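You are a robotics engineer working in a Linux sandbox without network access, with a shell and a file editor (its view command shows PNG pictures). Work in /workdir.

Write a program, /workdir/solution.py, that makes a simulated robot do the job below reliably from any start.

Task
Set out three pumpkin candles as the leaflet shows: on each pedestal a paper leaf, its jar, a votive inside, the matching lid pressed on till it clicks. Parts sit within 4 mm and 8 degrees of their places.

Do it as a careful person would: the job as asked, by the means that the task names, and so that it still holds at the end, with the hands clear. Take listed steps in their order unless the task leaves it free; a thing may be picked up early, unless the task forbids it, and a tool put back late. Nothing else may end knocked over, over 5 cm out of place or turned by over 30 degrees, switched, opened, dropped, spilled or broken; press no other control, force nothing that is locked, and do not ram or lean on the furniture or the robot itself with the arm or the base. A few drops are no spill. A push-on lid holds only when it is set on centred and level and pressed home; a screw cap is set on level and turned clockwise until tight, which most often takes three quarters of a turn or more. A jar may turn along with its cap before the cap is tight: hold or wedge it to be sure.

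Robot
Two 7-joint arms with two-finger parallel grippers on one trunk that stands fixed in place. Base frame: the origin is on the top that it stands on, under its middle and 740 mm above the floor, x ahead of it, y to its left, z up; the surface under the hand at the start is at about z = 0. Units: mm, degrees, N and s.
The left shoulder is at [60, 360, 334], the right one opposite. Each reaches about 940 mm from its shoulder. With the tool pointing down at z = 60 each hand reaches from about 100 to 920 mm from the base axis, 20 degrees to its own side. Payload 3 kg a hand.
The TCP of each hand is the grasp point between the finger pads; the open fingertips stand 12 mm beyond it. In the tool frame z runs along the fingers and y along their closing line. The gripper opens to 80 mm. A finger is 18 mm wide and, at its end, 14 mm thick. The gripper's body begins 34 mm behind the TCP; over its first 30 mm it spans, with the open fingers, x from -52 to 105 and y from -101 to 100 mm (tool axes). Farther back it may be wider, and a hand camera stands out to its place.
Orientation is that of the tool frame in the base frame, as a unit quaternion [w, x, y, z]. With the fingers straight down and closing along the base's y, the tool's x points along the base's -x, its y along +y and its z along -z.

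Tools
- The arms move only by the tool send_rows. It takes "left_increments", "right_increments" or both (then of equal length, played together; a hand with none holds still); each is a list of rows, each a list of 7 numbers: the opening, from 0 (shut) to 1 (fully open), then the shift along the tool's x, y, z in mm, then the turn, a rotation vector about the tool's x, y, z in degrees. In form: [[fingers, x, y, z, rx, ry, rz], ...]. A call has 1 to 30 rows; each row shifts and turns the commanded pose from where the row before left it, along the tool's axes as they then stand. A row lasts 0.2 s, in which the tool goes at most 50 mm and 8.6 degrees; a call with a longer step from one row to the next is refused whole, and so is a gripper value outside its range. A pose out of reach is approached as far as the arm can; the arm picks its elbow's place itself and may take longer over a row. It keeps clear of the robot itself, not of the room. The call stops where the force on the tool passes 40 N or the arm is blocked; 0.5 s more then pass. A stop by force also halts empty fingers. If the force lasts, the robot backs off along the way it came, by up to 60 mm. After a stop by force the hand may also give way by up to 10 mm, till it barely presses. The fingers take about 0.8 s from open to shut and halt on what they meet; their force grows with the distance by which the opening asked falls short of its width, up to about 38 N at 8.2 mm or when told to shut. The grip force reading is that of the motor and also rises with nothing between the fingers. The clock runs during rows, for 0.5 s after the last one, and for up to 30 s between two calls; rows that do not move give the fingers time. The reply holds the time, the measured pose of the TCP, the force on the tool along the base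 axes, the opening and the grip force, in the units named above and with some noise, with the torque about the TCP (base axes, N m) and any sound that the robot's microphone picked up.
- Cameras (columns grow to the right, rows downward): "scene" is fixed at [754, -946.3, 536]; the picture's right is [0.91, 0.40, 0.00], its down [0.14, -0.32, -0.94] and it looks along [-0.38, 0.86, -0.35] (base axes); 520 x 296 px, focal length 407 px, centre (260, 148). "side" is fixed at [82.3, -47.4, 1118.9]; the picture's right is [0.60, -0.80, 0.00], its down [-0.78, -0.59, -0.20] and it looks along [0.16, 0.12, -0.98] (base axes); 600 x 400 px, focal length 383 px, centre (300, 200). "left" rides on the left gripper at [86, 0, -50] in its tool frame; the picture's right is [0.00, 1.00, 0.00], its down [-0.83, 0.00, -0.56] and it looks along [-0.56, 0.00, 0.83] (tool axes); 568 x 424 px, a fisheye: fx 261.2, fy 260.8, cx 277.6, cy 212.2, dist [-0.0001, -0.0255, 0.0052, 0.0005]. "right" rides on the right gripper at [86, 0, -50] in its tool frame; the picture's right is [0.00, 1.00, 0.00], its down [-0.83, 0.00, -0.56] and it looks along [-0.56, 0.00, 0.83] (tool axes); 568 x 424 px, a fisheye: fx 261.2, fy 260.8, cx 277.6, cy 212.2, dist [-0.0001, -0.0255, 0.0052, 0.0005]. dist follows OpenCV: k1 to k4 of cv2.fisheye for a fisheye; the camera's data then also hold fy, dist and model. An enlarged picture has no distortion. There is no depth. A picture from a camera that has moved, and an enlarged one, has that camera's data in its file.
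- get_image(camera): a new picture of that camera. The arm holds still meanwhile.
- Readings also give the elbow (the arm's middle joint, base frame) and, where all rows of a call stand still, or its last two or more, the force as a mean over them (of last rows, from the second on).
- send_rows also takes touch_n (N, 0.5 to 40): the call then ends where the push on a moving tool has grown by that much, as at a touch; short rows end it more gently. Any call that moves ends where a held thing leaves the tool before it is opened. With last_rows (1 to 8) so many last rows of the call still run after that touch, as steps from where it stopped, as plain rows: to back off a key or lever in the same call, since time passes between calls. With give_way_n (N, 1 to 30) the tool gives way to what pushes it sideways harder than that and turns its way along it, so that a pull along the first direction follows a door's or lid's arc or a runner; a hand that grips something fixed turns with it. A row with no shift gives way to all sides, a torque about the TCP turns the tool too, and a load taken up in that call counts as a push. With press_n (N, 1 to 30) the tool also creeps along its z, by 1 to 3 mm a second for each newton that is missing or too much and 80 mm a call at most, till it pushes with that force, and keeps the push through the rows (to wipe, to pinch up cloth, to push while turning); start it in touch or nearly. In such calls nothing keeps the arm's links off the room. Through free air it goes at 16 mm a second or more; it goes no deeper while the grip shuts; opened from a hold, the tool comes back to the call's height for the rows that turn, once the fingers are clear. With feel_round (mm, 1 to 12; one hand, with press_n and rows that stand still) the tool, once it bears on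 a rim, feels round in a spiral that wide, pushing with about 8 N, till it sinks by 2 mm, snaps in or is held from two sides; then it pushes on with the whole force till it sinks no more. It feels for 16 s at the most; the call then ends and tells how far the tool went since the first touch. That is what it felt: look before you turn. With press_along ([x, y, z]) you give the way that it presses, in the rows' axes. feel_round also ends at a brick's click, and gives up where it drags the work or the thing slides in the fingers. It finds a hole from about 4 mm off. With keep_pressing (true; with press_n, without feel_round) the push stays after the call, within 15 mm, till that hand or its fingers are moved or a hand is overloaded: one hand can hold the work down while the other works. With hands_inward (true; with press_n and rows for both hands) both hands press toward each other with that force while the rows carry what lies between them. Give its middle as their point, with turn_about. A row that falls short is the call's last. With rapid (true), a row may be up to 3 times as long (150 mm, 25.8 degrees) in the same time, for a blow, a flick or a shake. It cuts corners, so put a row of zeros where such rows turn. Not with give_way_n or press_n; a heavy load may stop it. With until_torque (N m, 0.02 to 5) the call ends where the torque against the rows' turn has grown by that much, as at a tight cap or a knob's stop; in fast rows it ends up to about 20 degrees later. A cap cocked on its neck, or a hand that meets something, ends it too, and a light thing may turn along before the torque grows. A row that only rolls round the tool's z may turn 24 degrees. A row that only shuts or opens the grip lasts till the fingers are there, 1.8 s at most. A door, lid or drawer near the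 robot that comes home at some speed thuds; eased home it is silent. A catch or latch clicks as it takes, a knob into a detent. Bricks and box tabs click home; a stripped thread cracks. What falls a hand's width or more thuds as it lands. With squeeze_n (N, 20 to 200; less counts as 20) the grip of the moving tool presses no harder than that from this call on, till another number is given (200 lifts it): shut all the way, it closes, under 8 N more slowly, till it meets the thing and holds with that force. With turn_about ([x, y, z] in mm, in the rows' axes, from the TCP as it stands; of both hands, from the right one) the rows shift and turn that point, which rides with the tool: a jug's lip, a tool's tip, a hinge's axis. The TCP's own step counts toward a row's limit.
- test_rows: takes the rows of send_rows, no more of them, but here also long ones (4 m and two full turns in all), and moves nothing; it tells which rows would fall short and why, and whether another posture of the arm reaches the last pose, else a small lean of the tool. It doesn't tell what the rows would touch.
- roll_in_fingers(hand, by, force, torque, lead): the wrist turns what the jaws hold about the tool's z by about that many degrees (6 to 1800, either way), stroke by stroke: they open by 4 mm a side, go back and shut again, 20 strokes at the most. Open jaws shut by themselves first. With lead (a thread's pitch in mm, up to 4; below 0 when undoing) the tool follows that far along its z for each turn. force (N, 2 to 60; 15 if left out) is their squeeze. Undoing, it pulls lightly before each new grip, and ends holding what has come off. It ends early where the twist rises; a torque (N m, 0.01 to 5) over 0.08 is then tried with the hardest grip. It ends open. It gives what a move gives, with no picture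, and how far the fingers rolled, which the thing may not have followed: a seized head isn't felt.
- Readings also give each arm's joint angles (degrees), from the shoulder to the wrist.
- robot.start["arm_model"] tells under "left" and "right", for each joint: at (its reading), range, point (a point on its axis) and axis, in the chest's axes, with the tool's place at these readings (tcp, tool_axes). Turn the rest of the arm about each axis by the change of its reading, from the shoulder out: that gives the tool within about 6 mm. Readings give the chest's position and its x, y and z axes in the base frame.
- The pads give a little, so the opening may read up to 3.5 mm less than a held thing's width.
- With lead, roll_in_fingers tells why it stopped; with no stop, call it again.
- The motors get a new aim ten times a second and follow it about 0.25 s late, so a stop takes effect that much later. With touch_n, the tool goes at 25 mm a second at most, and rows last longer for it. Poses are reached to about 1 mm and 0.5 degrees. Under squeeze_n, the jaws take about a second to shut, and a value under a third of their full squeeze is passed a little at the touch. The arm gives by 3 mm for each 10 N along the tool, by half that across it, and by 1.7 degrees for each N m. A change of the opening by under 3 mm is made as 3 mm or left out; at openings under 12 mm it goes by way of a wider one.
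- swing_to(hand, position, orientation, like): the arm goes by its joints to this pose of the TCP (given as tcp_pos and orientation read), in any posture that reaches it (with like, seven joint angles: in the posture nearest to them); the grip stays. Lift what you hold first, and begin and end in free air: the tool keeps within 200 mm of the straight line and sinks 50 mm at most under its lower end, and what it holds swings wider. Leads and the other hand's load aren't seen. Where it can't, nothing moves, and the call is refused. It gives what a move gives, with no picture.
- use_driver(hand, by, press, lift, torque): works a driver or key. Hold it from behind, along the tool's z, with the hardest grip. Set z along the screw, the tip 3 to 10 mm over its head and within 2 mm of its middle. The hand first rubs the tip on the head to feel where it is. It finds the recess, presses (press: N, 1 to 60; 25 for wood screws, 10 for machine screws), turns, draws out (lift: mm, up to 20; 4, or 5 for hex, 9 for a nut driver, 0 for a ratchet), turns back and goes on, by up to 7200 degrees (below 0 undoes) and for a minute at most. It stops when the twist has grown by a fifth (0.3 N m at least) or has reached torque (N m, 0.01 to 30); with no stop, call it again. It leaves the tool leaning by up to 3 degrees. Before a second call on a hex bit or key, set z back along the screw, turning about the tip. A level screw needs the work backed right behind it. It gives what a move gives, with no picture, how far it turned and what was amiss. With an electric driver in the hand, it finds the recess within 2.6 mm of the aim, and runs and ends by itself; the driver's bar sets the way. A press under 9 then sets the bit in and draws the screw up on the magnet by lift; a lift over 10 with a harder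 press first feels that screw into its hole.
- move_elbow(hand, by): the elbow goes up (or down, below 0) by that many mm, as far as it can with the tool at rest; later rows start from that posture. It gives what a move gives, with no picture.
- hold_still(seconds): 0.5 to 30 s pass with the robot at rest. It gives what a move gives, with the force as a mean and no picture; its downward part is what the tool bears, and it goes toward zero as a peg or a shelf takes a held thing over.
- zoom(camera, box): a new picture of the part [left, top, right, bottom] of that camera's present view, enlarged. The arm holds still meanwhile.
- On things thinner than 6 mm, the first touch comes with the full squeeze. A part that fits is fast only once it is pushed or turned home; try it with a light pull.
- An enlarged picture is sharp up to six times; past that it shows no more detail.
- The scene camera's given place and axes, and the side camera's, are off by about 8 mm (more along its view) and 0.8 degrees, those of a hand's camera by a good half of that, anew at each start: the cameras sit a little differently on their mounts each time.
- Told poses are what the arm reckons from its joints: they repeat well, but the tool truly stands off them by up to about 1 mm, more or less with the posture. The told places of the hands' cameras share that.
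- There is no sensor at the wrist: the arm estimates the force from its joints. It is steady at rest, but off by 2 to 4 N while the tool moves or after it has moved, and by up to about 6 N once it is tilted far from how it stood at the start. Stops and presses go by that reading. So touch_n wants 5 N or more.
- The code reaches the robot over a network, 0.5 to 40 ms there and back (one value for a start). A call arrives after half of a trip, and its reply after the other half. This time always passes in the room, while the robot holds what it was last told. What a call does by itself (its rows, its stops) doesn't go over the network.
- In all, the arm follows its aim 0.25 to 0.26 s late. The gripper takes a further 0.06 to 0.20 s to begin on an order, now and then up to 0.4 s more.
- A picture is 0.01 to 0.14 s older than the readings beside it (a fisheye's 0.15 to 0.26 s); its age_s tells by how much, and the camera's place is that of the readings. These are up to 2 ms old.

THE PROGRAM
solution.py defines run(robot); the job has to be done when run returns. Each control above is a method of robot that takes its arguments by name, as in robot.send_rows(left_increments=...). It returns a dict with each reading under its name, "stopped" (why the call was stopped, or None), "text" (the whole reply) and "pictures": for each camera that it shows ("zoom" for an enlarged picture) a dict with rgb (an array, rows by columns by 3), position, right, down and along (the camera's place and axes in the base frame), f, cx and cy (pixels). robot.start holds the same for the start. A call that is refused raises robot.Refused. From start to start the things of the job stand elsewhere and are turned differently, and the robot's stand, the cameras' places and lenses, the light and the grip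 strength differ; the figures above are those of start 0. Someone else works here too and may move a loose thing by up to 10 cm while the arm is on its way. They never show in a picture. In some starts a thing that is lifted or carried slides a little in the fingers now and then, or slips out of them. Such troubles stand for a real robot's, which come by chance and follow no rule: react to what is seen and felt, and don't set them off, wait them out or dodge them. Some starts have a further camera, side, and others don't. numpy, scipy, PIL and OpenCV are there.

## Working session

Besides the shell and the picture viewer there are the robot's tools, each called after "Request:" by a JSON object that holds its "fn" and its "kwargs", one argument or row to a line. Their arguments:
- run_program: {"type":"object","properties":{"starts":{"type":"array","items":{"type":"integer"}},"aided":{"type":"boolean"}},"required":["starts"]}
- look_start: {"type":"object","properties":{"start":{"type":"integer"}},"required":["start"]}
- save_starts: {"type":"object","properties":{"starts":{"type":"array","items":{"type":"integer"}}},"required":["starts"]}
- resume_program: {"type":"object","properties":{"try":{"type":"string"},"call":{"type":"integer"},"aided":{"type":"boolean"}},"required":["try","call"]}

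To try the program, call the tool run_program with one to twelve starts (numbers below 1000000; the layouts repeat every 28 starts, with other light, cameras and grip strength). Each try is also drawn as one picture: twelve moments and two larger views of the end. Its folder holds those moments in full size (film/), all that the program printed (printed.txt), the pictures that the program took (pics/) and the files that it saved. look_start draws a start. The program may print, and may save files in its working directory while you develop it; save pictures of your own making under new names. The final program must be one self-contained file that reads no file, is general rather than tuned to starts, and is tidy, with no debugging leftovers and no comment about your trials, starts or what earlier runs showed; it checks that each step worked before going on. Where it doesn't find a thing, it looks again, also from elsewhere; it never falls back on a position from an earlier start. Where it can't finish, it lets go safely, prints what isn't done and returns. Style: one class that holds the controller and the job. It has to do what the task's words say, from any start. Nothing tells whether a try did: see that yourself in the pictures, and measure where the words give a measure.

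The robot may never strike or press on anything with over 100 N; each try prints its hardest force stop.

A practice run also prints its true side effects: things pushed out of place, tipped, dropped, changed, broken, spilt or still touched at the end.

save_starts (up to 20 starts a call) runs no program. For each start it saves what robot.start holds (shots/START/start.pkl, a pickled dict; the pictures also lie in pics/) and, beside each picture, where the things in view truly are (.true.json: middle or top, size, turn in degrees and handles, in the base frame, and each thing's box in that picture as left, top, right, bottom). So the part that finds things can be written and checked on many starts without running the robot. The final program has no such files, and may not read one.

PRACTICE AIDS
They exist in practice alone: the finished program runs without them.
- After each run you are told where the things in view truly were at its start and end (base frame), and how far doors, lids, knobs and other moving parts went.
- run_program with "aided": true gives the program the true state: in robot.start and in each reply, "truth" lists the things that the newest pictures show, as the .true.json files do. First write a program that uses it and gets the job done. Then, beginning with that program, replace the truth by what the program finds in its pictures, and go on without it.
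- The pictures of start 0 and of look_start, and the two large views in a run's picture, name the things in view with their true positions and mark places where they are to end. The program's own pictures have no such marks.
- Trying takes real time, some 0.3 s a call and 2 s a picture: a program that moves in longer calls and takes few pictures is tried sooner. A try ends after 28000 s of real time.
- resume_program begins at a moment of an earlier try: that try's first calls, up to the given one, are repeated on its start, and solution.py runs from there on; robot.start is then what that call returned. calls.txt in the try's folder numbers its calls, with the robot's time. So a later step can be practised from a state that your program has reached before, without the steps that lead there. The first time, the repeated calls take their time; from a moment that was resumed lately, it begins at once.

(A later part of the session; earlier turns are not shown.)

```bash
cd /workdir; cat src/b_vision.py
```

```text
# ---------------------------------------------------------------- vision

# Colours as (log red/green, log green/blue), less those of the table top.
PALETTE = [('wood', 0.0, 0.0), ('wood', 0.05, 0.08), ('pale', -0.11, -0.14), ('pale', -0.16, -0.28),
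           ('blue', -0.42, -0.48), ('green', -0.25, 0.39), ('red', 0.62, -0.12),
           ('orange', 0.26, 0.34), ('orange', 0.48, 0.45), ('orange', 0.33, 0.08)]
COLOURS = ('red', 'green', 'blue', 'orange', 'pale')
CONTRAST = np.array([2.5, 2.0, 1.0], np.float32)    # what two chromas and brightness count at an edge
CHANCE = 0.35                                       # the share of a wrong outline that meets some edge
STANDING, LOOSE = (10, 10, 0.3, 0.3, 0.3, 20), (20, 20, 6, 10, 10, 20)    # how far a fit may take a thing
FLOORS = (0, 16)                                    # the heights of the table and of the leaf rest
TOP = lattice(range(-60, 840, 4), range(-900, 1000, 4), [0]).reshape(225, -1, 3)    # a grid on the table


def make_view(picture, mount=np.eye(4), table=None):
    """A picture with its camera, which sits off its told place by the mount."""
    told = shift(*picture['position'])
    axes = np.column_stack([picture['right'], picture['down'], picture['along']])
    told[:3, :3] = Rotation.from_matrix(axes).as_matrix()
    red, green, blue = cv2.split(np.log(picture['rgb'].astype(np.float32) + 8))
    return Record(told=told, pose=told @ mount, table=table, shape=red.shape,
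                  f=np.array([picture['f'], picture.get('fy', picture['f'])]),
                  centre=np.array([picture['cx'], picture['cy']]) - 0.5,
                  dist=picture['dist'] if picture.get('model') == 'fisheye' else None,
                  pixels=np.dstack([red - green, green - blue, (red + green + blue) / 3]),
                  open=np.ones(red.shape, np.float32))


def project(camera, points):
    seen = (np.asarray(points, float) - camera.pose[:3, 3]) @ camera.pose[:3, :3]
    if camera.dist is None:
        return camera.centre + camera.f * seen[..., :2] / np.maximum(seen[..., 2:], 1)
    angle = np.arctan2(size(seen[..., :2]), seen[..., 2])[..., None]
    bent = angle * np.polyval([*camera.dist[::-1], 1], np.minimum(angle, 1.3) ** 2)
    return camera.centre + camera.f * unit(seen[..., :2]) * bent


def sample(camera, image, points):
    """What the image holds where a 2-d array of points shows; zero outside it."""
    return cv2.remap(image, project(camera, points).astype(np.float32), None, cv2.INTER_LINEAR)


def blurred(image, pixels):
    return cv2.GaussianBlur(image.astype(np.float32), (0, 0), pixels)


def grown(mask, pixels):
    return cv2.dilate(mask, cv2.getStructuringElement(cv2.MORPH_ELLIPSE, (2 * pixels + 1,) * 2))


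def aimed(view, target, radius, scale):
    """A virtual camera at the view's place that looks at a target with scale mm to the pixel."""
    ray = target - view.pose[:3, 3]
    down = unit(np.cross(ray, view.pose[:3, 0]))
    pose = view.pose.copy()
    pose[:3, :3] = np.column_stack([np.cross(down, unit(ray)), down, unit(ray)])
    half = int(radius / scale)
    return Record(pose=pose, f=size(ray) / scale, centre=half, dist=None, shape=(2 * half + 1,) * 2,
                  depth=size(ray), scale=scale)


def screen(camera):
    """The points, at its target's depth, that the pixels of a virtual camera show."""
    rows, columns = camera.shape
    flat = (lattice(range(rows), range(columns))[:, ::-1] - camera.centre) / camera.f
    return apply(camera.pose, np.column_stack([flat, np.ones(len(flat))]) * camera.depth).reshape(rows, columns, 3)


def polygon(camera, piece, pose):
    """The corners of a piece's outline as (x, y, z, column, row), clockwise in the picture.
    A flat piece is taken as it is listed, any other as convex."""
    points = apply(pose, piece)
    pixels = np.clip(project(camera, points), -2e4, 2e4).astype(np.float32)
    order = cv2.convexHull(pixels, returnPoints=False)[:, 0] if np.ptp(piece[:, 2]) else np.arange(len(piece))
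    if cv2.contourArea(pixels[order], oriented=True) < 0:
        order = order[::-1]
    return np.hstack([points, pixels])[order]


def filled(camera, polygons):
    mask = np.zeros(camera.shape, np.uint8)
    for corner_list in polygons:
        cv2.fillPoly(mask, [np.round(corner_list[:, 3:] * 16).astype(np.int32)], 1, shift=4)
    return mask


def hide(view, pieces, pose, degrees):
    """Marks what these pieces cover, and a margin of so many degrees, as not to be used."""
    ahead = [piece[unit(apply(inv(view.pose) @ pose, piece))[:, 2] > 0.15] for piece in pieces]
    mask = filled(view, [polygon(view, piece, pose) for piece in ahead if len(piece) > 2])
    view.open[grown(mask, int(np.radians(degrees) * view.f[0]) + 1) > 0] = 0


def middle_of(kind, pose):
    return apply(pose, [kind.middle])[0]


def grounded(kind, pose):
    """The pose raised or lowered until the thing just touches the table."""
    return shift(z=-apply(pose, np.vstack(sum(kind.layers, [])))[:, 2].min()) @ pose


def contour(camera, kind, pose, gap):
    """Points along the visible edges of a thing, about gap pixels apart, with outward normals."""
    from_above = (camera.pose[:3, 3] - pose[:3, 3]) @ pose[:3, 2] > kind.middle[2]
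    cover, found = np.zeros(camera.shape, np.uint8), []
    for layer in kind.layers if from_above else kind.layers[::-1]:
        outlines = [polygon(camera, piece, pose) for piece in layer]
        starts = np.vstack(outlines)
        sides = np.vstack([np.roll(outline, -1, 0) for outline in outlines]) - starts
        ends = np.cumsum(size(sides[:, 3:]))
        along = np.arange(gap / 2, ends[-1], gap)
        side = np.searchsorted(ends, along)
        spots = starts[side] + sides[side] * (1 - (ends[side] - along) / size(sides[side, 3:]))[:, None]
        normals = unit(sides[side, 3:])[:, ::-1] * [1, -1]
        mask = filled(camera, outlines)
        u, v = np.clip(np.round(spots[:, 3:] + 1.7 * normals), 0, camera.shape[0] - 1).astype(int).T
        free = (mask[v, u] == 0) & (grown(cover, 2)[v, u] == 0)
        stress = kind.stress if layer is kind.layers[0] else 1
        marks = np.tile([gap * camera.scale * stress, layer is kind.layers[-1]], (len(spots), 1))
        found.append(np.hstack([spots, normals, marks])[free])
        cover |= mask
    found = np.vstack(found)
    return Record(points=found[:, :3], pixels=found[:, 3:5], normals=found[:, 5:7],
                  lengths=found[:, 7], outer=found[:, 8], cover=cover)


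def table_colour(view):
    """The chroma of the table top, from a view over it."""
    chroma = sample(view, blurred(view.pixels, 1), TOP[40:165, 140:350])[..., :2].reshape(-1, 2)
    warm = np.median(chroma[chroma.sum(1) >= np.median(chroma.sum(1))], 0)
    return np.median(chroma[size(chroma - warm) < 0.1], 0)


def colour_map(view, colour):
    """How much each pixel of a view has the colour, from 0 to 1.  The wood's own colour is
    followed across the picture, as the light's sheen pales it."""
    chroma = cv2.resize(view.pixels[..., :2], None, fx=0.5, fy=0.5, interpolation=cv2.INTER_AREA) - view.table
    coarse, sheen, width = chroma[::4, ::4], 0, view.f[0] / 60
    for _ in range(5):
        wood = size(coarse - sheen) < 0.07
        sheen = blurred(coarse * wood[..., None], width) / (blurred(wood, width)[..., None] + 0.02)
    plain = chroma - cv2.resize(sheen, chroma.shape[1::-1])
    misses = [size((plain if name == 'wood' else chroma) - tone) for name, *tone in PALETTE]
    wanted = np.array([name == colour for name, *_ in PALETTE], np.float32)
    return cv2.resize(wanted[np.argmin(misses, 0)], view.shape[::-1])


def colour_of(view, kind, pose):
    """The colour of a thing in a view.  Pale counts little, as any glaze shows it in its sheen."""
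    cover = filled(view, [polygon(view, piece, pose) for piece in sum(kind.layers, [])]) * view.open
    return max(COLOURS, key=lambda colour: (colour_map(view, colour) * cover).sum() * (0.4 if colour == 'pale' else 1))


def blobs(view, colour, region):
    """Where patches of a colour and of a part's size lie in a region of the table, the clearest first."""
    grid = TOP + [0, 0, 20]
    patch = sample(view, colour_map(view, colour) * view.open, grid)
    peak = blurred(patch, 3 if colour == 'pale' else 6) - 1.6 * blurred(patch, 16)
    found = (peak >= grown(peak, 9)) & (peak > 0.1) & region
    return grid[found][np.argsort(-peak[found])]


def locate(views, kind, colour, poses):
    """Of many poses, that at which a thing covers most of its colour and is least fringed by it."""
    score = np.zeros(len(poses))
    for view in views:
        hue = blurred((colour_map(view, colour) - 0.5) * view.open, 2)
        for first in range(0, len(poses), 20000):
            batch = slice(first, first + 20000)
            score[batch] += sample(view, hue, apply(poses[batch], kind.inside)).mean(1)
            score[batch] -= sample(view, hue, apply(poses[batch], kind.fringe)).mean(1)
    return poses[score.argmax()]


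def match(view, hue, kind, guesses, slack):
    """Slides each guessed pose level across the picture by up to slack mm, to where its edges
    and its colour agree best.  Returns the poses, the best first."""
    middle = apply(guesses, [kind.middle])[:, 0].mean(0)
    camera = aimed(view, middle, kind.reach * 1.4 + slack, kind.grain)
    stamp = aimed(view, middle, kind.reach * 1.4, kind.grain)
    points = screen(camera)
    blur = max(0.6, 0.5 * size(project(view, points[camera.centre, camera.centre + 1]) - project(view, middle)))
    usable = sample(view, view.open, points) > 0.99
    tint = ((sample(view, blurred(hue, blur), points) - 0.4) * usable).astype(np.float32)
    pixels = sample(view, blurred(view.pixels, blur), points) * CONTRAST
    across, down = (cv2.Sobel(pixels, -1, *order, scale=1 / 8) for order in ((1, 0), (0, 1)))
    inner = grown((~usable).astype(np.uint8), 2) == 0
    edges = []
    for angle in np.arange(8) * np.pi / 8:
        strength = size(across * np.cos(angle) + down * np.sin(angle))
        squarely = (strength ** 2 / ((across ** 2 + down ** 2).sum(-1) + 1e-9)) ** 4
        edges.append(blurred(inner * (squarely * strength / (strength + 0.04) - 0.15), 0.8))
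    span = camera.shape[0] - stamp.shape[0] + 1
    scores, poses = [], []
    for guess in guesses:
        line = contour(stamp, kind, guess, 3)
        stencil = (2.0 * line.cover - grown(line.cover, 4)) * kind.trust * kind.grain ** 2 * 4 / kind.reach
        score = cv2.matchTemplate(tint, stencil.astype(np.float32), cv2.TM_CCORR)
        sectors = np.round(np.arctan2(line.normals[:, 1], line.normals[:, 0]) * 8 / np.pi).astype(int) % 8
        spots = np.clip(np.round(line.pixels), 0, stamp.shape[0] - 1).astype(int)
        for (u, v), sector, length in zip(spots, sectors, line.lengths):
            score += length * edges[sector][v:v + span, u:u + span]
        row, col = np.unravel_index(score.argmax(), score.shape)
        ray = points[row + stamp.centre, col + stamp.centre] - view.pose[:3, 3]
        slide = view.pose[:3, 3] + ray * (middle[2] - view.pose[2, 3]) / ray[2] - middle
        scores.append(score[row, col])
        poses.append(shift(*slide) @ guess)
    return np.array(poses)[np.argsort(scores)[::-1]]


def edge_offsets(view, hue, kind, pose, reach):
    """Searches the picture for the edges of a thing, up to reach mm to either side of where the
    pose puts them."""
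    camera = aimed(view, middle_of(kind, pose), kind.reach * 1.8, kind.reach / 100)
    line = contour(camera, kind, pose, 4)
    rays = unit(line.points - view.pose[:3, 3])
    tangents = unit(np.cross(rays, line.normals @ camera.pose[:3, :2].T))
    normals = np.cross(tangents, rays)
    pixel = 1 / np.median(size(project(view, line.points + normals) - project(view, line.points)))
    blur = max(1.1 * pixel, reach / 12)
    steps = np.linspace(-1, 1, 61) * (reach + 2 * blur)
    spacing = steps[1] - steps[0]
    across = line.points[:, None] + steps[:, None] * normals[:, None]
    profile = sum(sample(view, view.pixels, across + side * blur * tangents[:, None]) for side in (-1.5, 0, 1.5)) / 3
    slope = size(gaussian_filter1d(profile * CONTRAST, blur / spacing, axis=1, order=1)) * blur / spacing
    fade = -gaussian_filter1d(sample(view, hue, across), 7, axis=1, order=1, mode='nearest') * 7 / 0.4
    usable = sample(view, view.open, across) > 0.99
    usable = gaussian_filter1d(usable.astype(float), blur / spacing, axis=1) > 0.995
    peaks = (slope >= np.roll(slope, 1, 1)) & (slope >= np.roll(slope, -1, 1)) & usable & (np.abs(steps) <= reach)
    merit = peaks * np.sqrt(slope) * np.exp(-0.5 * (steps / reach) ** 2)
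    merit *= 1 + 2 * kind.trust * line.outer[:, None] * np.clip(fade, 0, 1)
    rows, best = np.arange(len(merit)), np.clip(merit.argmax(1), 1, len(steps) - 2)
    before, top, after = (slope[rows, best + k] for k in (-1, 0, 1))
    between = np.clip(0.5 * (before - after) / np.minimum(before - 2 * top + after, -1e-9), -1, 1)
    return Record(points=line.points, normals=normals, offsets=steps[best] + spacing * between, pixel=pixel,
                  lengths=line.lengths * usable[:, len(steps) // 2], whole=line.lengths.sum(),
                  sure=np.minimum(top / 0.03, 1) ** 2 * (merit.max(1) > 0))


def fit(views, hues, kind, pose, spread, reaches, frame=np.eye(4), mount_spread=(0,) * 6, anchors=()):
    """Fits a thing's pose to the edges in the views; spread tells how far it may stray along and
    about the axes of frame.  The camera's mount is fitted too if it is given room, also to the
    anchors: (view, hue, kind, pose) of what has a known place.  Tells which share of the edges was
    shown, the quality (the share of those that agree) and the evidence (the length of edge that
    agrees beyond chance)."""
    room = np.maximum(np.concatenate([spread, mount_spread]), 1e-4)
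    axes, strayed, mount = frame[:3, :3], np.zeros(12), inv(views[0].told) @ views[0].pose
    for reach in reaches:
        found, slopes = [], []
        for view, hue, seen, where in [*((view, hue, kind, pose) for view, hue in zip(views, hues)), *anchors]:
            if any(mount_spread):
                view = Record(**{**vars(view), 'pose': view.told @ mount})
            edges = edge_offsets(view, hue, seen, where, reach)
            lever = np.radians(np.cross(edges.points - pose[:3, 3], edges.normals))
            swing = np.radians(np.cross(edges.points - view.pose[:3, 3], edges.normals))
            own, eye = axes * (seen is kind), view.pose[:3, :3]
            slopes.append(np.hstack([edges.normals @ own, lever @ own, -edges.normals @ eye, -swing @ eye]))
            found.append(np.column_stack([edges.offsets, edges.lengths, edges.lengths / edges.whole, edges.sure,
                                          np.full(len(lever), 0.25 + edges.pixel)]))
        slope = np.vstack(slopes)
        offsets, lengths, weights, sure, noise = np.vstack(found).T
        step = np.zeros(12)
        for share in (0.6, 0.4, 0.25, 0.2):
            scale = np.maximum(share * reach, noise)
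            pull = 40 * weights * sure / (scale ** 2 * (1 + ((offsets - slope @ step) / scale) ** 2) ** 2)
            step = np.linalg.solve(slope.T * pull @ slope + np.diag(room ** -2),
                                   slope.T @ (pull * offsets) - strayed / room ** 2)
        strayed += step
        pose = nudged(pose, np.concatenate([axes @ step[:3], axes @ step[3:6]]))
        mount = mount @ nudged(np.eye(4), step[6:])
    agree = sure * np.exp(-((offsets - slope @ step) / noise) ** 2)
    return Record(kind=kind, pose=pose, mount=mount, shown=weights.sum() / len(views),
                  quality=agree @ weights / (weights.sum() + 1e-3), evidence=(agree - CHANCE) @ lengths)


def stem_side(view, hue, pose):
    """A lid's dome is the same at ten turns: the one at which its stem's edges agree best, the
    stem covers most of what is not coloured like the dome, and its cap most gold."""
    camera = aimed(view, middle_of(LID, pose), LID.reach * 1.2, 0.4)
    pixels, usable = (sample(view, image, screen(camera)) for image in (view.pixels, view.open))
    stem, dome = LID.layers

    def mask(pieces, turn):
        return usable * filled(camera, [polygon(camera, piece, turn) for piece in pieces])

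    cover = mask(dome, pose) > 0
    if not cover.any():
        return pose
    unlike = (pixels - np.median(pixels[cover], 0)) * CONTRAST
    glint = blurred(unlike[..., 2] > 0.3, 1.5) > 0.1
    odd = (np.minimum(size(unlike), 1.0) - 0.45) * cover * ~glint
    gold = np.clip(1.5 - size((pixels[..., :2] - view.table - (0.13, 0.38)) / (0.16, 0.28)), 0, 1) - 0.3

    def merit(turn):
        coloured = (odd * mask(stem, turn) + gold * mask(stem[-1:], turn)).sum() * camera.scale ** 2
        return coloured + fit([view], [hue], LID, turn, STANDING, (1.5, 1)).evidence

    return max(pose @ JAR.turns, key=merit)


def recognise(view, kind, colour, guesses, slack, level=False):
    """The best fit of a thing that lies within slack mm of one of the guessed poses.  A leaf is
    held to the guess's height and slope only if it is known to be level; else it is laid flat on
    the table or on the leaf rest where that fits as well."""
    def refine(pose, flat=level):
        standing = flat or (kind.name != 'leaf' and tilt(pose) < 5)
        return fit([view], [hue], kind, pose, STANDING if standing else LOOSE, kind.reaches)

    hue = colour_map(view, colour)
    best = max(map(refine, match(view, hue, kind, guesses, slack)[:4]), key=lambda found: found.evidence)
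    if kind is LID and tilt(best.pose) < 90:
        return refine(stem_side(view, hue, best.pose))
    if kind is LID:    # how it has rolled does not matter
        best.pose = best.pose @ spin(Z, np.degrees(np.arctan2(best.pose[2, 1], best.pose[2, 0])) - 18)
    for height in FLOORS if kind.name == 'leaf' else ():
        if abs(best.pose[2, 3] - height) < 5 and tilt(best.pose) < 4:
            flat = refine(shift(*best.pose[:2, 3], height) @ spin(Z, heading(best.pose)), True)
            return flat if flat.quality > best.quality - 0.1 else best
    return best


def table_edge(view):
    """The y at which the table ends on the left."""
    wood = sample(view, colour_map(view, 'wood'), TOP[55:180]).mean(0)
    return TOP[0, np.argmax(np.cumsum(wood - 0.3)), 1]
```

```bash
cd /workdir; cat src/d_arm.py; sed -n 1,250p src/e_job.py
```

```text
# ---------------------------------------------------------------- the arms

LINKS = [(0, 0, 0), (0, 0, 0), (0, 0, 0), (82.5, 0, 316), (-82.5, 0, 384), (0, 0, 0), (-88, 0, 207)]
LOWEST = np.array([-157, -92, -157, 14, -157, -26, -202])    # joint angles that are used
HIGHEST = np.array([157, 92, 157, 169, 157, 135, 112])
AT_EASE = np.array([0, 0, 0, 130, 0, 50, -45])
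LEEWAY = np.array([130, 90, 90, 90, 80, 90, 140])
PARKED = np.array([0, -35, 0, 100, 0, 115, 0.0])
SURVEYING = np.array([4, -14, 3, 104, 4, 114, 7.0])

# Balls (x, y, z, radius) that cover the right arm, by the joint whose frame carries them.
# The left arm is its mirror image.
UPPER_ARM = {1: np.vstack([beads((0, -70, 0), (0, 70, 0), 62, 3), beads((0, 0, 70), (0, 0, 230), 62, 3)])}
FOREARM = {3: np.vstack([beads((0, -52, 0), (0, 52, 0), 62, 2), beads((-50, 0, 30), (-82, 0, 160), 64, 3)]),
           4: np.vstack([beads((0, 50, -160), (0, 92, -50), 42, 3), [(0, 75, 0, 56)]]),
           5: np.vstack([beads((0, -5, 0), (-88, 0, 0), 56, 3), [(-88, 0, -42, 50)]])}
PALM = np.vstack([lattice((-13, 13), np.linspace(-84, 84, 8), [-51], [18.5]), beads((0, -70, -75), (0, 70, -75), 33, 5),
                  [(-36, 0, -60, 20), (-36, 0, -82, 20), (87, 0, -52, 24), (55, 0, -75, 22)],
                  beads((0, 0, -230), (0, 0, -125), 48, 3), np.column_stack([ring(55, -120, count=4), [32] * 4])])
SHYNESS = np.repeat([10, 5, 2], [21, 4, 13])    # how much more each ball of the hand shuns the arms' bases

# What does not move: the table, the post of the robot's head, and each arm's base below its shoulder.
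TABLE = block((-2000, 2000), (-2000, 2000), (-500, 0))
POLE = shift(0, 0, 110) @ spin(Y, -16)
POST = [column(0, 0, 51, 0, 86), block((-112, 71), (-31, 31), (84, 113)), column(0, 0, 25, 0, 620, POLE)]
BASE = [column(0, 0, 73, -334, -290), column(0, 0, 69, -290, -240), column(0, 0, 64, -240, 0),
        block((-160, 2), (-96, 96), (-334, -320)), block((-160, 0), (-70, 70), (-334, -240))]
SKIRT = 95    # how near to a base's axis a leaf can lie


def hand_balls(opening):
    fingers = [(0, side * (opening / 2 + out), z, radius)
               for side in (-1, 1) for out, z, radius in ((6, 3, 9), (7, -8, 10), (14, -22, 15))]
    return np.vstack([PALM, fingers])


def hand_pieces(opening):
    """Convex pieces of the hand that its own camera sees."""
    inner = opening / 2
    finger = [lattice((-9, 9), (inner, inner + 14), (-10, 12)), lattice((-11, 11), (inner, inner + 28), (-36, -10))]
    body = [lattice((-50, 31), (y, y + 17), (-50, -34)) for y in range(-102, 102, 17)]
    return finger + [piece * [1, -1, 1] for piece in finger] + body


def pads(opening):
    """The finger pads, as a kind of thing in the tool's frame."""
    pad = lattice((-9.15, 9.15), (opening / 2, opening / 2 + 9.4), (-5.5, 9.1))
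    return Record(layers=[[pad, pad * [1, -1, 1]]], stress=1.0, trust=0.0, middle=(0, 0, 0), reach=opening / 2 + 14)


def joint_frames(arm, joints):
    """The frames of the seven joints, of which the last is the tool's."""
    frames = [arm.shoulder]
    for j, link in enumerate(LINKS):
        turn = spin(Y, joints[..., j]) if j % 2 else spin(Z, arm.sign * joints[..., j])
        frames.append(frames[-1] @ shift(*link) @ turn)
    return np.stack(frames[1:], -3)


def tool_pose(arm, joints):
    return joint_frames(arm, joints)[..., -1, :, :]


def carried(pose, balls):
    centres = apply(pose, balls[:, :3])
    return np.concatenate([centres, np.broadcast_to(balls[:, 3:], centres.shape[:-1] + (1,))], -1)


def link_balls(arm, frames, links):
    mirror = [1, arm.sign, 1, 1]
    return np.concatenate([carried(frames[..., j, :, :], balls * mirror) for j, balls in links.items()], -2)


def gaps(balls, solids):
    """How far each set of balls stays from each solid."""
    low, high = (extreme(balls[..., :3].reshape(-1, 3), 0) for extreme in (np.min, np.max))
    found = np.full(balls.shape[:-2] + (len(solids),), 100.0)
    for k, solid in enumerate(solids):
        extent = np.abs(solid.frame[:3, :3]) @ solid.half + solid.radius + 95
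        if np.all(solid.frame[:3, 3] + extent > low) and np.all(solid.frame[:3, 3] - extent < high):
            found[..., k] = (distance(solid, balls[..., :3]) - balls[..., 3]).min(-1)
    return found


def own_gaps(arm, frames, hand):
    """How far the hand's balls stay from where the robot stops short of itself: about the upper
    arm and about the two bases."""
    upper = link_balls(arm, frames, UPPER_ARM)[..., None, :, :]
    from_arm = (size(hand[..., None, :3] - upper[..., :3]) - hand[..., None, 3] - upper[..., 3] - 20).min((-1, -2))
    x, y, z, radius = np.moveaxis(hand[..., :len(SHYNESS), :], -1, 0)
    from_base = np.hypot(x - arm.shoulder[0, 3], np.abs(y) - abs(arm.shoulder[1, 3])) - radius - SHYNESS
    return np.stack([from_arm, 3 * (from_base - np.interp(z, (0, 140), (110, 86))).min(-1)], -1)


def crowding(gap):
    """The cost of passing things closely; endless where one is touched."""
    return np.where(gap.min(-1) < 0, np.inf, 3 * (np.maximum(1 - gap / 18, 0) ** 2).sum(-1))


def strain(joints):
    """The cost of a posture; endless beyond the joints' limits."""
    margin = np.minimum(joints - LOWEST, HIGHEST - joints)
    cost = (((joints - AT_EASE) / LEEWAY) ** 2 + np.maximum(1 - margin / 15, 0) ** 2).sum(-1)
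    return np.where(margin.min(-1) >= 0, cost, np.inf)


def postures(arm, poses, count=6):
    """For each tool pose, the easiest few of its unlike postures.  The last joint is tried
    through its range; the others follow from it."""
    roll = np.arange(-201.0, 111.0, 2.0)
    flange = (inv(arm.shoulder) @ poses)[:, None] @ spin(Z, -arm.sign * roll) @ inv(shift(*LINKS[6]))
    wrist = flange[..., :3, 3]
    upper, fore = size(LINKS[3]), size(LINKS[4])
    straight = np.arctan2(LINKS[3][0], LINKS[3][2]) - np.arctan2(LINKS[4][0], LINKS[4][2])
    with np.errstate(invalid='ignore', divide='ignore'):
        elbow = np.degrees(straight + np.arccos((size(wrist) ** 2 - upper ** 2 - fore ** 2) / (2 * upper * fore)))
        in_forearm = spin(Y, -elbow)[..., :3, :3] @ LINKS[3] + LINKS[4]
        x, y, z = np.einsum('...ji,...j->i...', flange[..., :3, :3], wrist)
        bend = -np.arctan2(x, z) + np.multiply.outer([1, -1], np.arccos(in_forearm[..., 2] / np.hypot(x, z)))
        twist = np.arctan2(-y / in_forearm[..., 0], (x * np.cos(bend) + z * np.sin(bend)) / in_forearm[..., 0])
    bend, twist = (np.degrees(bend) + 90) % 360 - 90, np.degrees(twist)
    turn = flange @ spin(Y, -bend) @ spin(Z, -twist) @ spin(Y, -elbow)
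    side = np.array([1, -1])[:, None, None, None]
    pan = np.degrees(np.arctan2(side * turn[..., 1, 2], side * turn[..., 0, 2]))
    lean = side * np.degrees(np.arccos(np.clip(turn[..., 2, 2], -1, 1)))
    swivel = np.degrees(np.arctan2(side * turn[..., 2, 1], -side * turn[..., 2, 0]))
    angles = arm.sign * pan, lean, arm.sign * swivel, elbow, arm.sign * twist, bend, roll
    joints = np.stack(np.broadcast_arrays(*angles), -1)
    groups = joints.reshape(2, 2, len(poses), 26, 6, 7).transpose(2, 1, 3, 0, 4, 5).reshape(len(poses), 52, 12, 7)
    leaders = np.take_along_axis(groups, strain(groups).argmin(-1)[..., None, None], 2)[:, :, 0]
    return np.take_along_axis(leaders, strain(leaders).argsort(1)[:, :count, None], 1)


def follow(arm, joints, ways):
    """The postures that the arm passes through as its tool goes along each way of poses, and
    whether it does so smoothly."""
    passed, smooth = [], np.ones(len(joints), bool)
    signs, scale = np.where(np.arange(7) % 2, 1, arm.sign), np.array([1, 1, 1, 5, 5, 5])
    for poses in ways.swapaxes(0, 1):
        before = joints
        for attempt in range(4):
            frames = joint_frames(arm, joints)
            error = step_between(frames[:, -1], poses) * scale
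            if attempt == 0:
                length = size(error)
            axes = np.stack([frames[:, j, :3, Y if j % 2 else Z] for j in range(7)], 1) * signs[:, None]
            levers = np.radians(np.cross(axes, frames[:, -1:, :3, 3] - frames[:, :, :3, 3]))
            slope = np.concatenate([levers, axes], -1) * scale
            push = np.linalg.solve(slope.swapaxes(1, 2) @ slope + 0.01 * np.eye(6), error[..., None])
            joints = joints + np.clip((slope @ push)[..., 0], -20, 20)
        smooth &= (size(error) < 0.5) & (np.abs(joints - before).max(1) < 1 + 0.6 * length)
        passed.append(joints)
    return np.stack(passed, 1), smooth


def assess(arm, ways, opening, solids, load=None, daring=0):
    """What it costs to go along each way of tool poses, and from which posture.  load gives the
    balls of what is carried along each way; they may stay as near to things as they are at its
    end.  daring is taken off the margin that is kept about the robot itself."""
    cost, begin = np.full(len(ways), np.inf), np.zeros((len(ways), 7))
    hand = carried(ways, hand_balls(opening))
    gap = gaps(hand, solids).min(1)
    if load is not None:
        passing = gaps(load, solids)
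        gap = np.minimum(gap, passing[:, :3].min(1) + np.maximum(8 - passing[:, -1], 0))
    live = np.flatnonzero(np.isfinite(crowding(gap)))
    if not len(live):
        return cost, begin
    starts = postures(arm, ways[live, 0])
    rows, columns = np.nonzero(np.isfinite(strain(starts)))
    if not len(rows):
        return cost, begin
    passed, smooth = follow(arm, starts[rows, columns], ways[live[rows]])
    frames = joint_frames(arm, passed[:, ::2])
    forearm = gaps(link_balls(arm, frames, FOREARM), solids).min(1) - 5
    own = own_gaps(arm, frames, hand[live[rows], ::2]).min(1) + daring
    gap = np.hstack([np.minimum(gap[live[rows]], forearm), own])
    costs = np.full(starts.shape[:2], np.inf)
    costs[rows, columns] = np.where(smooth, crowding(gap) + strain(passed).max(1), np.inf)
    cost[live], begin[live] = costs.min(1), np.nan_to_num(starts[np.arange(len(live)), costs.argmin(1)])
    return cost, begin


def approach(contact):
    """The way to each tool pose of contact: from where the hand hovers along its fingers, then down."""
    raised = shift(z=30) @ contact
    return np.stack([raised @ shift(z=-60), raised @ shift(z=-30), raised, shift(z=15) @ contact, contact], -3)


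def lookouts(target, distance, leans):
    """Tool poses, from all sides, at which the hand's camera sees a target from this distance."""
    lean, yaw = lattice(leans, range(0, 360, 30)).T
    return shift(*target) @ spin(Z, yaw) @ spin(Y, lean) @ DOWN @ shift(0.56 * distance - 86, 0, 50 - 0.83 * distance)


def route(arm, start, goal, balls, solids, random):
    """Postures between which the joints can go straight while the tool's balls and the arm keep
    clear.  The clearance asked for grows with the distance from both ends.  Where long steps are
    blocked, more postures are tried near them and short steps are preferred.  None if all fail."""
    def clearance(joints):
        frames = joint_frames(arm, joints)
        hand = carried(frames[:, -1], balls)
        gap = np.minimum(gaps(hand, solids), gaps(link_balls(arm, frames, FOREARM), solids))
        return np.hstack([gap, own_gaps(arm, frames, hand)]), frames[:, -1, :3, 3]

    end_gaps, end_places = clearance(np.array([start, goal]))

    def clear(joints):
        gap, places = clearance(joints)
        ramps = end_gaps[:, None] - 2 + 0.12 * cdist(end_places, places)[..., None]
        return (gap >= np.minimum(ramps.min(0), room)).all(1)

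    nodes, blocked, passable = np.array([start, goal]), set(), set()
    for extra, room in ((0, 25), (12, 25), (40, 25), (40, 15), (60, 15), (60, 8), (80, 8), (80, 4)):
        tight = nodes[random.choice(np.ravel([(0, 1), *blocked]), 2 * extra)]
        blocked = blocked if room == 25 else set()
        lifts = random.uniform((-40, -100, 0), (200, 100, 260), (extra + 6, 3))
        lifts[:6] = lattice([0], [0], (50, 50, 120, 120, 220, 220))
        ends = nodes[np.arange(len(lifts)) % 2]
        ways = shift(*np.multiply.outer(lifts.T, np.linspace(0.25, 1, 4))) @ tool_pose(arm, ends)[:, None]
        blend = np.vstack([random.dirichlet([1, 1, 0.7], 2 * extra) @ [start, goal, PARKED], tight])
        fresh = np.vstack([follow(arm, ends, ways)[0][:, -1], blend + random.normal(0, 15, blend.shape)])
        nodes = np.vstack([nodes, fresh[np.isfinite(strain(fresh)) & clear(fresh)]])
        lengths = (cdist(nodes, nodes, w=[1, 1, 0.6, 1, 0.3, 0.3, 0.1]) + 15) ** (1 if extra < 40 else 3)
        for _ in range(250):
            for a, b in blocked:
                lengths[a, b] = lengths[b, a] = np.inf
            parents = dijkstra(lengths, indices=1, return_predecessors=True)[1]
            if parents[0] < 0:
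                break
            path = [0]
            while path[-1] != 1:
                path.append(parents[path[-1]])
            for a, b in zip(path, path[1:]):
                if (a, b) not in passable:
                    steps = int(np.abs(nodes[a] - nodes[b]).max() / 1.5) + 2
                    if not clear(np.linspace(nodes[a], nodes[b], steps)).all():
                        blocked.add((a, b))
                        break
                    passable.add((a, b))
            else:
                return nodes[path]
    return None


# ---------------------------------------------------------------- the controller and the job

class CandleSetter:
    """Finds the parts with the hands' cameras and moves them one by one, checking each step.
    One arm works at a time while the other is parked.  A step that goes wrong raises RuntimeError;
    the job then goes on from what is known to be done."""

    SETBACKS = (RuntimeError, ValueError, IndexError, cv2.error)    # the others come of unusable pictures
    TRIES = 20                                       # for each part
    LIMITS = ((2.1, 4.5), (2.7, 6.0), (3.5, 7.5))    # mm and degrees by which a part may be seen to miss its
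                                                     # place: at first, and as correcting it does not help

    def __init__(self, robot):
        self.robot, self.state = robot, robot.start
        self.random = np.random.default_rng(0)
        self.clicked, self.at_rest = False, False
        chest = shift(*robot.start['chest position'])
        chest[:3, :3] = np.transpose(robot.start['chest axes'])
        self.arms = [Record(name=name, sign=sign, lens=make_view(robot.start['pictures'][name]),
                            shoulder=chest @ shift(*robot.start['arm_model'][name]['point'][1]),
                            mount=np.eye(4), table=None, opening=80, aim=None, load=None, grip=None, trail=[])
                     for name, sign in (('left', -1), ('right', 1))]
        for arm in self.arms:
            arm.eye = inv(self.tool(arm)) @ arm.lens.told
        self.active = self.arms[0]
        self.wall = 540.0                       # until it is seen, it is taken to be close by the left arm
        self.raised = []                        # places near which the table may not be bare
        self.unseen = np.ones(TOP.shape[:2])    # how likely a missing part is to lie at each place
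        self.riser = Record(kind=RISER, colour='pale', pose=None, doubts=0)
        self.leaflet = Record(kind=LEAFLET, colour='pale', pose=None)
        stacks = [[(p.leaf, p.leaf_colour), (JAR, p.colour), (VOTIVE, 'pale'), (LID, p.colour)] for p in PLAN]
        self.parts = [Record(kind=stack[level][0], colour=stack[level][1], pedestal=pedestal, level=level,
                             hold=stack[level][0].hold, rests=stack[level][0].rests, pose=None, mounted=False,
                             done=False, staged=False, tries=0, misses=0, daring=0, shunned=[])
                      for level in range(4) for pedestal, stack in zip(PLAN, stacks)]

    # ---- readings and moves

    def call(self, control, **arguments):
        try:
            reply = getattr(self.robot, control)(**arguments)
        except self.robot.Refused as refusal:
            raise RuntimeError(f'{control} was refused: {refusal}') from refusal
        self.clicked |= 'snap' in str(reply.get('heard'))
        if control in ('send_rows', 'swing_to', 'hold_still'):
            self.state, self.at_rest = reply, control == 'hold_still'
        return reply

    def tool(self, arm):
        pose = shift(*self.state[f'{arm.name}_tcp_pos'])
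        pose[:3, :3] = Rotation.from_quat(self.state[f'{arm.name}_orientation'], scalar_first=True).as_matrix()
        return pose

    def joints(self, arm):
        return np.array(self.state[f'{arm.name}_joint angles'])

    def width(self, arm):
        return self.state[f'{arm.name}_gripper_width']

    def off(self, arm, pose):
        """How far the tool is from a pose, in mm and degrees together."""
        return size(step_between(self.tool(arm), pose))

    def other(self, arm):
        return self.arms[arm is self.arms[0]]

    def rows(self, arm, poses, stride):
        """Rows that take the tool straight to each pose in turn."""
        rows, tool = [], self.tool(arm) if arm.aim is None else arm.aim
        for pose in poses:
            step = step_between(tool, pose)
            count = int(max(size(step[:3]) / stride, size(step[3:]) / 5)) + 1
            for k in range(count):
                axes = nudged(tool, step * k / count)[:3, :3]
                rows.append([arm.opening / 80, *(step.reshape(2, 3) @ axes / count).ravel().tolist()])
            tool = pose
        return {f'{arm.name}_increments': rows}

    def glide(self, arm, poses, stride=20, **options):
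        """Goes straight through the poses.  Tells whether something stopped the tool."""
        stopped = self.call('send_rows', **self.rows(arm, poses, stride), **options)['stopped']
        arm.aim = poses[-1] if not stopped and self.off(arm, poses[-1]) < 1.6 else None
        self.check_load(arm)
        return bool(stopped)

    def set_fingers(self, arm, opening, **options):
        arm.opening = opening
        self.call('send_rows', **{f'{arm.name}_increments': [[opening / 80] + [0] * 6]}, **options)

    def check_load(self, arm):
        part = arm.load
        if part and ('left the tool' in str(self.state['stopped']) or self.width(arm) < 0.55 * part.hold.width):
            self.lose(part, self.tool(arm))
            arm.load = None
            raise RuntimeError('it slipped out of the fingers')

    def swing(self, arm, posture):
        """Takes the arm to a posture by a route that keeps clear of everything."""
        if np.abs(self.joints(arm) - posture).max() < 1:
            return
        balls = hand_balls(self.width(arm))
        if arm.load:
            balls = np.vstack([balls, carried(inv(arm.grip), arm.load.kind.balls)])
        unseen = 290 if self.leaflet.pose is None else 170 if self.riser.pose is None else 50
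        solids = self.solids(arm, self.joints(self.other(arm))) + placed([TABLE], shift(z=unseen))
        trail = [self.joints(arm)]
        stations = route(arm, trail[0], posture, balls, solids, self.random)
        if stations is None:
            self.back_out(arm, trail)
        for start, end in zip(stations, stations[1:]):
            for step in np.linspace(start, end, int(np.abs(end - start)[:6].max() / 50) + 2)[1:]:
                if not self.hop(arm, trail[-1], step):
                    self.back_out(arm, trail)
                trail.append(step)
        arm.trail = trail

    def back_out(self, arm, trail):
        """Gives up a swing and goes back until the hand is in the open: along this trail of postures
        and, if the hand is empty, along that of the swing before."""
        back, arm.trail = (trail if arm.load else arm.trail + trail)[::-1], []
        for later, earlier in zip([self.joints(arm)] + back, back):
            self.hop(arm, later, earlier)
            if self.tool(arm)[2, 3] > 300:
                break
        raise RuntimeError('the arm found no way there')

    def hop(self, arm, before, after):
        """One short move by the joints; by rows along the same way if that is refused.  Tells
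        whether the tool got there."""
        pose = tool_pose(arm, after)
        turn = Rotation.from_matrix(pose[:3, :3]).as_quat(scalar_first=True)
        try:
            stopped = self.call('swing_to', hand=arm.name, position=pose[:3, 3].tolist(),
                                orientation=turn.tolist(), like=after.tolist())['stopped']
        except RuntimeError:
            ways = tool_pose(arm, np.linspace(before, after, 6)[1:])
            return all(not self.glide(arm, [way], 35) and self.off(arm, way) < 15 for way in ways)
        arm.aim = None if stopped else pose
        self.check_load(arm)
        return not stopped

    def park(self, arm):
        if self.off(arm, tool_pose(arm, PARKED)) > 10:
            self.swing(arm, PARKED)

    def travel(self, arm, posture):
        self.park(self.other(arm))
        self.active = arm
        self.swing(arm, posture)

    # ---- the room

    def things(self):
        return [thing for thing in [self.riser, self.leaflet] + self.parts if thing.pose is not None]

    def structure(self):
        return POST + [solid for arm in self.arms for solid in placed(BASE, arm.shoulder)]

    def solids(self, arm, others_joints=PARKED, without=None):
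        """All that the arm has to keep off."""
        frames = joint_frames(self.other(arm), others_joints)
        balls = np.vstack([link_balls(self.other(arm), frames, {**UPPER_ARM, **FOREARM}),
                           carried(frames[-1], np.array([(0, 0, -70, 112.0)]))])
        return ([TABLE, block((-2000, 2000), (self.wall, 2000), (-500, 2000))] + self.structure()
                + [column(x, y, radius + 20, z - radius, z + radius) for x, y, z, radius in balls]
                + [solid for thing in self.things() if thing is not without
                   for solid in placed(thing.kind.solids, thing.pose)])

    def on_table(self, points):
        """How far inside the table's edges these points are.  The leaflet stands at the far edge."""
        x, y = points[..., 0], points[..., 1]
        return np.minimum(self.leaflet.pose[0, 3] + 140 - x, 650 - np.abs(self.wall - 660 - y))

    def stack(self, part):
        return [other for other in self.parts if other.pedestal is part.pedestal]

    def goals(self, part):
        """The poses, all alike, in which a part is in its place.  A lid's stem points as in the
        leaflet, unless many tries have not got it on that way."""
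        place = part.pedestal
        goal = self.riser.pose @ shift(place.x, 0, place.top)
        if part.level == 0:
            goal = goal @ spin(Z, place.turn) @ shift(place.beyond)
        elif part.kind is JAR:
            goal = goal @ shift(z=1)
        else:
            goal[:2, 3] = self.stack(part)[1].pose[:2, 3]
            goal = goal @ shift(z=7 if part.kind is VOTIVE else 42)
        return goal @ (JAR.turns if part.kind is LID and part.tries > 6 else part.kind.turns)

    def aims(self, part):
        """Where a part is set down: in its place, but a leaf that would touch an arm's base there
        is shifted and turned as little as keeps it off."""
        if part.level:
            return self.goals(part)
        x, y, yaw = lattice(np.linspace(-2.4, 2.4, 13), np.linspace(-2.4, 2.4, 13), range(-5, 6)).T
        poses = self.goals(part) @ shift(x, y) @ spin(Z, yaw)
        blades = apply(poses, part.kind.layers[-1][0])[..., :2]
        room = np.min([size(blades - arm.shoulder[:2, 3]) for arm in self.arms], (0, 2))
        return poses[[np.argmin((np.hypot(x, y) / 4) ** 4 + (yaw / 8) ** 4 + np.maximum(SKIRT - room, 0) / 4)]]

    def miss(self, part):
        """By how many mm and degrees a part is off its place."""
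        step = step_between(nearest(self.goals(part), part.pose), part.pose)
        return size(step[:3]), tilt(part.pose) if part.kind is VOTIVE else size(step[3:])

    # ---- looking

    def snapshot(self, arm, target=None, radius=0):
        """A picture from the hand's camera, enlarged to a radius about the target if that fits in."""
        if not self.at_rest:
            self.call('hold_still', seconds=0.5)
        tool, lens, picture = self.tool(arm), arm.lens, None
        if target is not None:
            lens.pose = tool @ arm.eye
            half = max(47, lens.f[0] * np.arctan2(radius, size(target - lens.pose[:3, 3])))
            if half < 150:
                u, v = np.clip(project(lens, target), half, np.array(lens.shape[::-1]) - half).tolist()
                box = [u - half, v - half, u + half, v + half]
                picture = self.call('zoom', camera=arm.name, box=[float(edge) for edge in box])['pictures']['zoom']
        if picture is None:
            picture = self.call('get_image', camera=arm.name)['pictures'][arm.name]
        view = make_view({**picture, 'position': (tool @ arm.eye)[:3, 3]}, arm.mount, arm.table)
        if arm.table is None:
            view.table = arm.table = table_colour(view)
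        hide(view, hand_pieces(self.width(arm)), tool, 0.8)
        return view

    def view(self, arm, target=None, radius=0):
        """A picture of the table, with the robot left out."""
        view = self.snapshot(arm, target, radius)
        hide(view, [bulk(solid) for solid in self.structure()], np.eye(4), 0.6)
        return view

    def hide_thing(self, view, thing, pose):
        large = thing.kind in (RISER, LEAFLET)
        pieces = [bulk(solid) for solid in thing.kind.solids] if large else sum(thing.kind.layers, [])
        hide(view, pieces, pose, 0.6)

    def view_of(self, arm, thing, pose, slack):
        """A picture of a thing that is expected at a pose, with what is in front of it left out."""
        middle = middle_of(thing.kind, pose)
        view = self.view(arm, middle, thing.kind.reach * 1.15 + slack)
        if arm.load and arm.load is not thing:
            self.hide_thing(view, arm.load, self.tool(arm) @ inv(arm.grip))
        for other in self.things():
            higher = other.pose[2, 3] - pose[2, 3]
            nearer = size(view.pose[:3, 3] - middle) - size(view.pose[:3, 3] - middle_of(other.kind, other.pose))
            if other is thing or higher < -20 or (higher < 20 and nearer < 0):
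                continue
```

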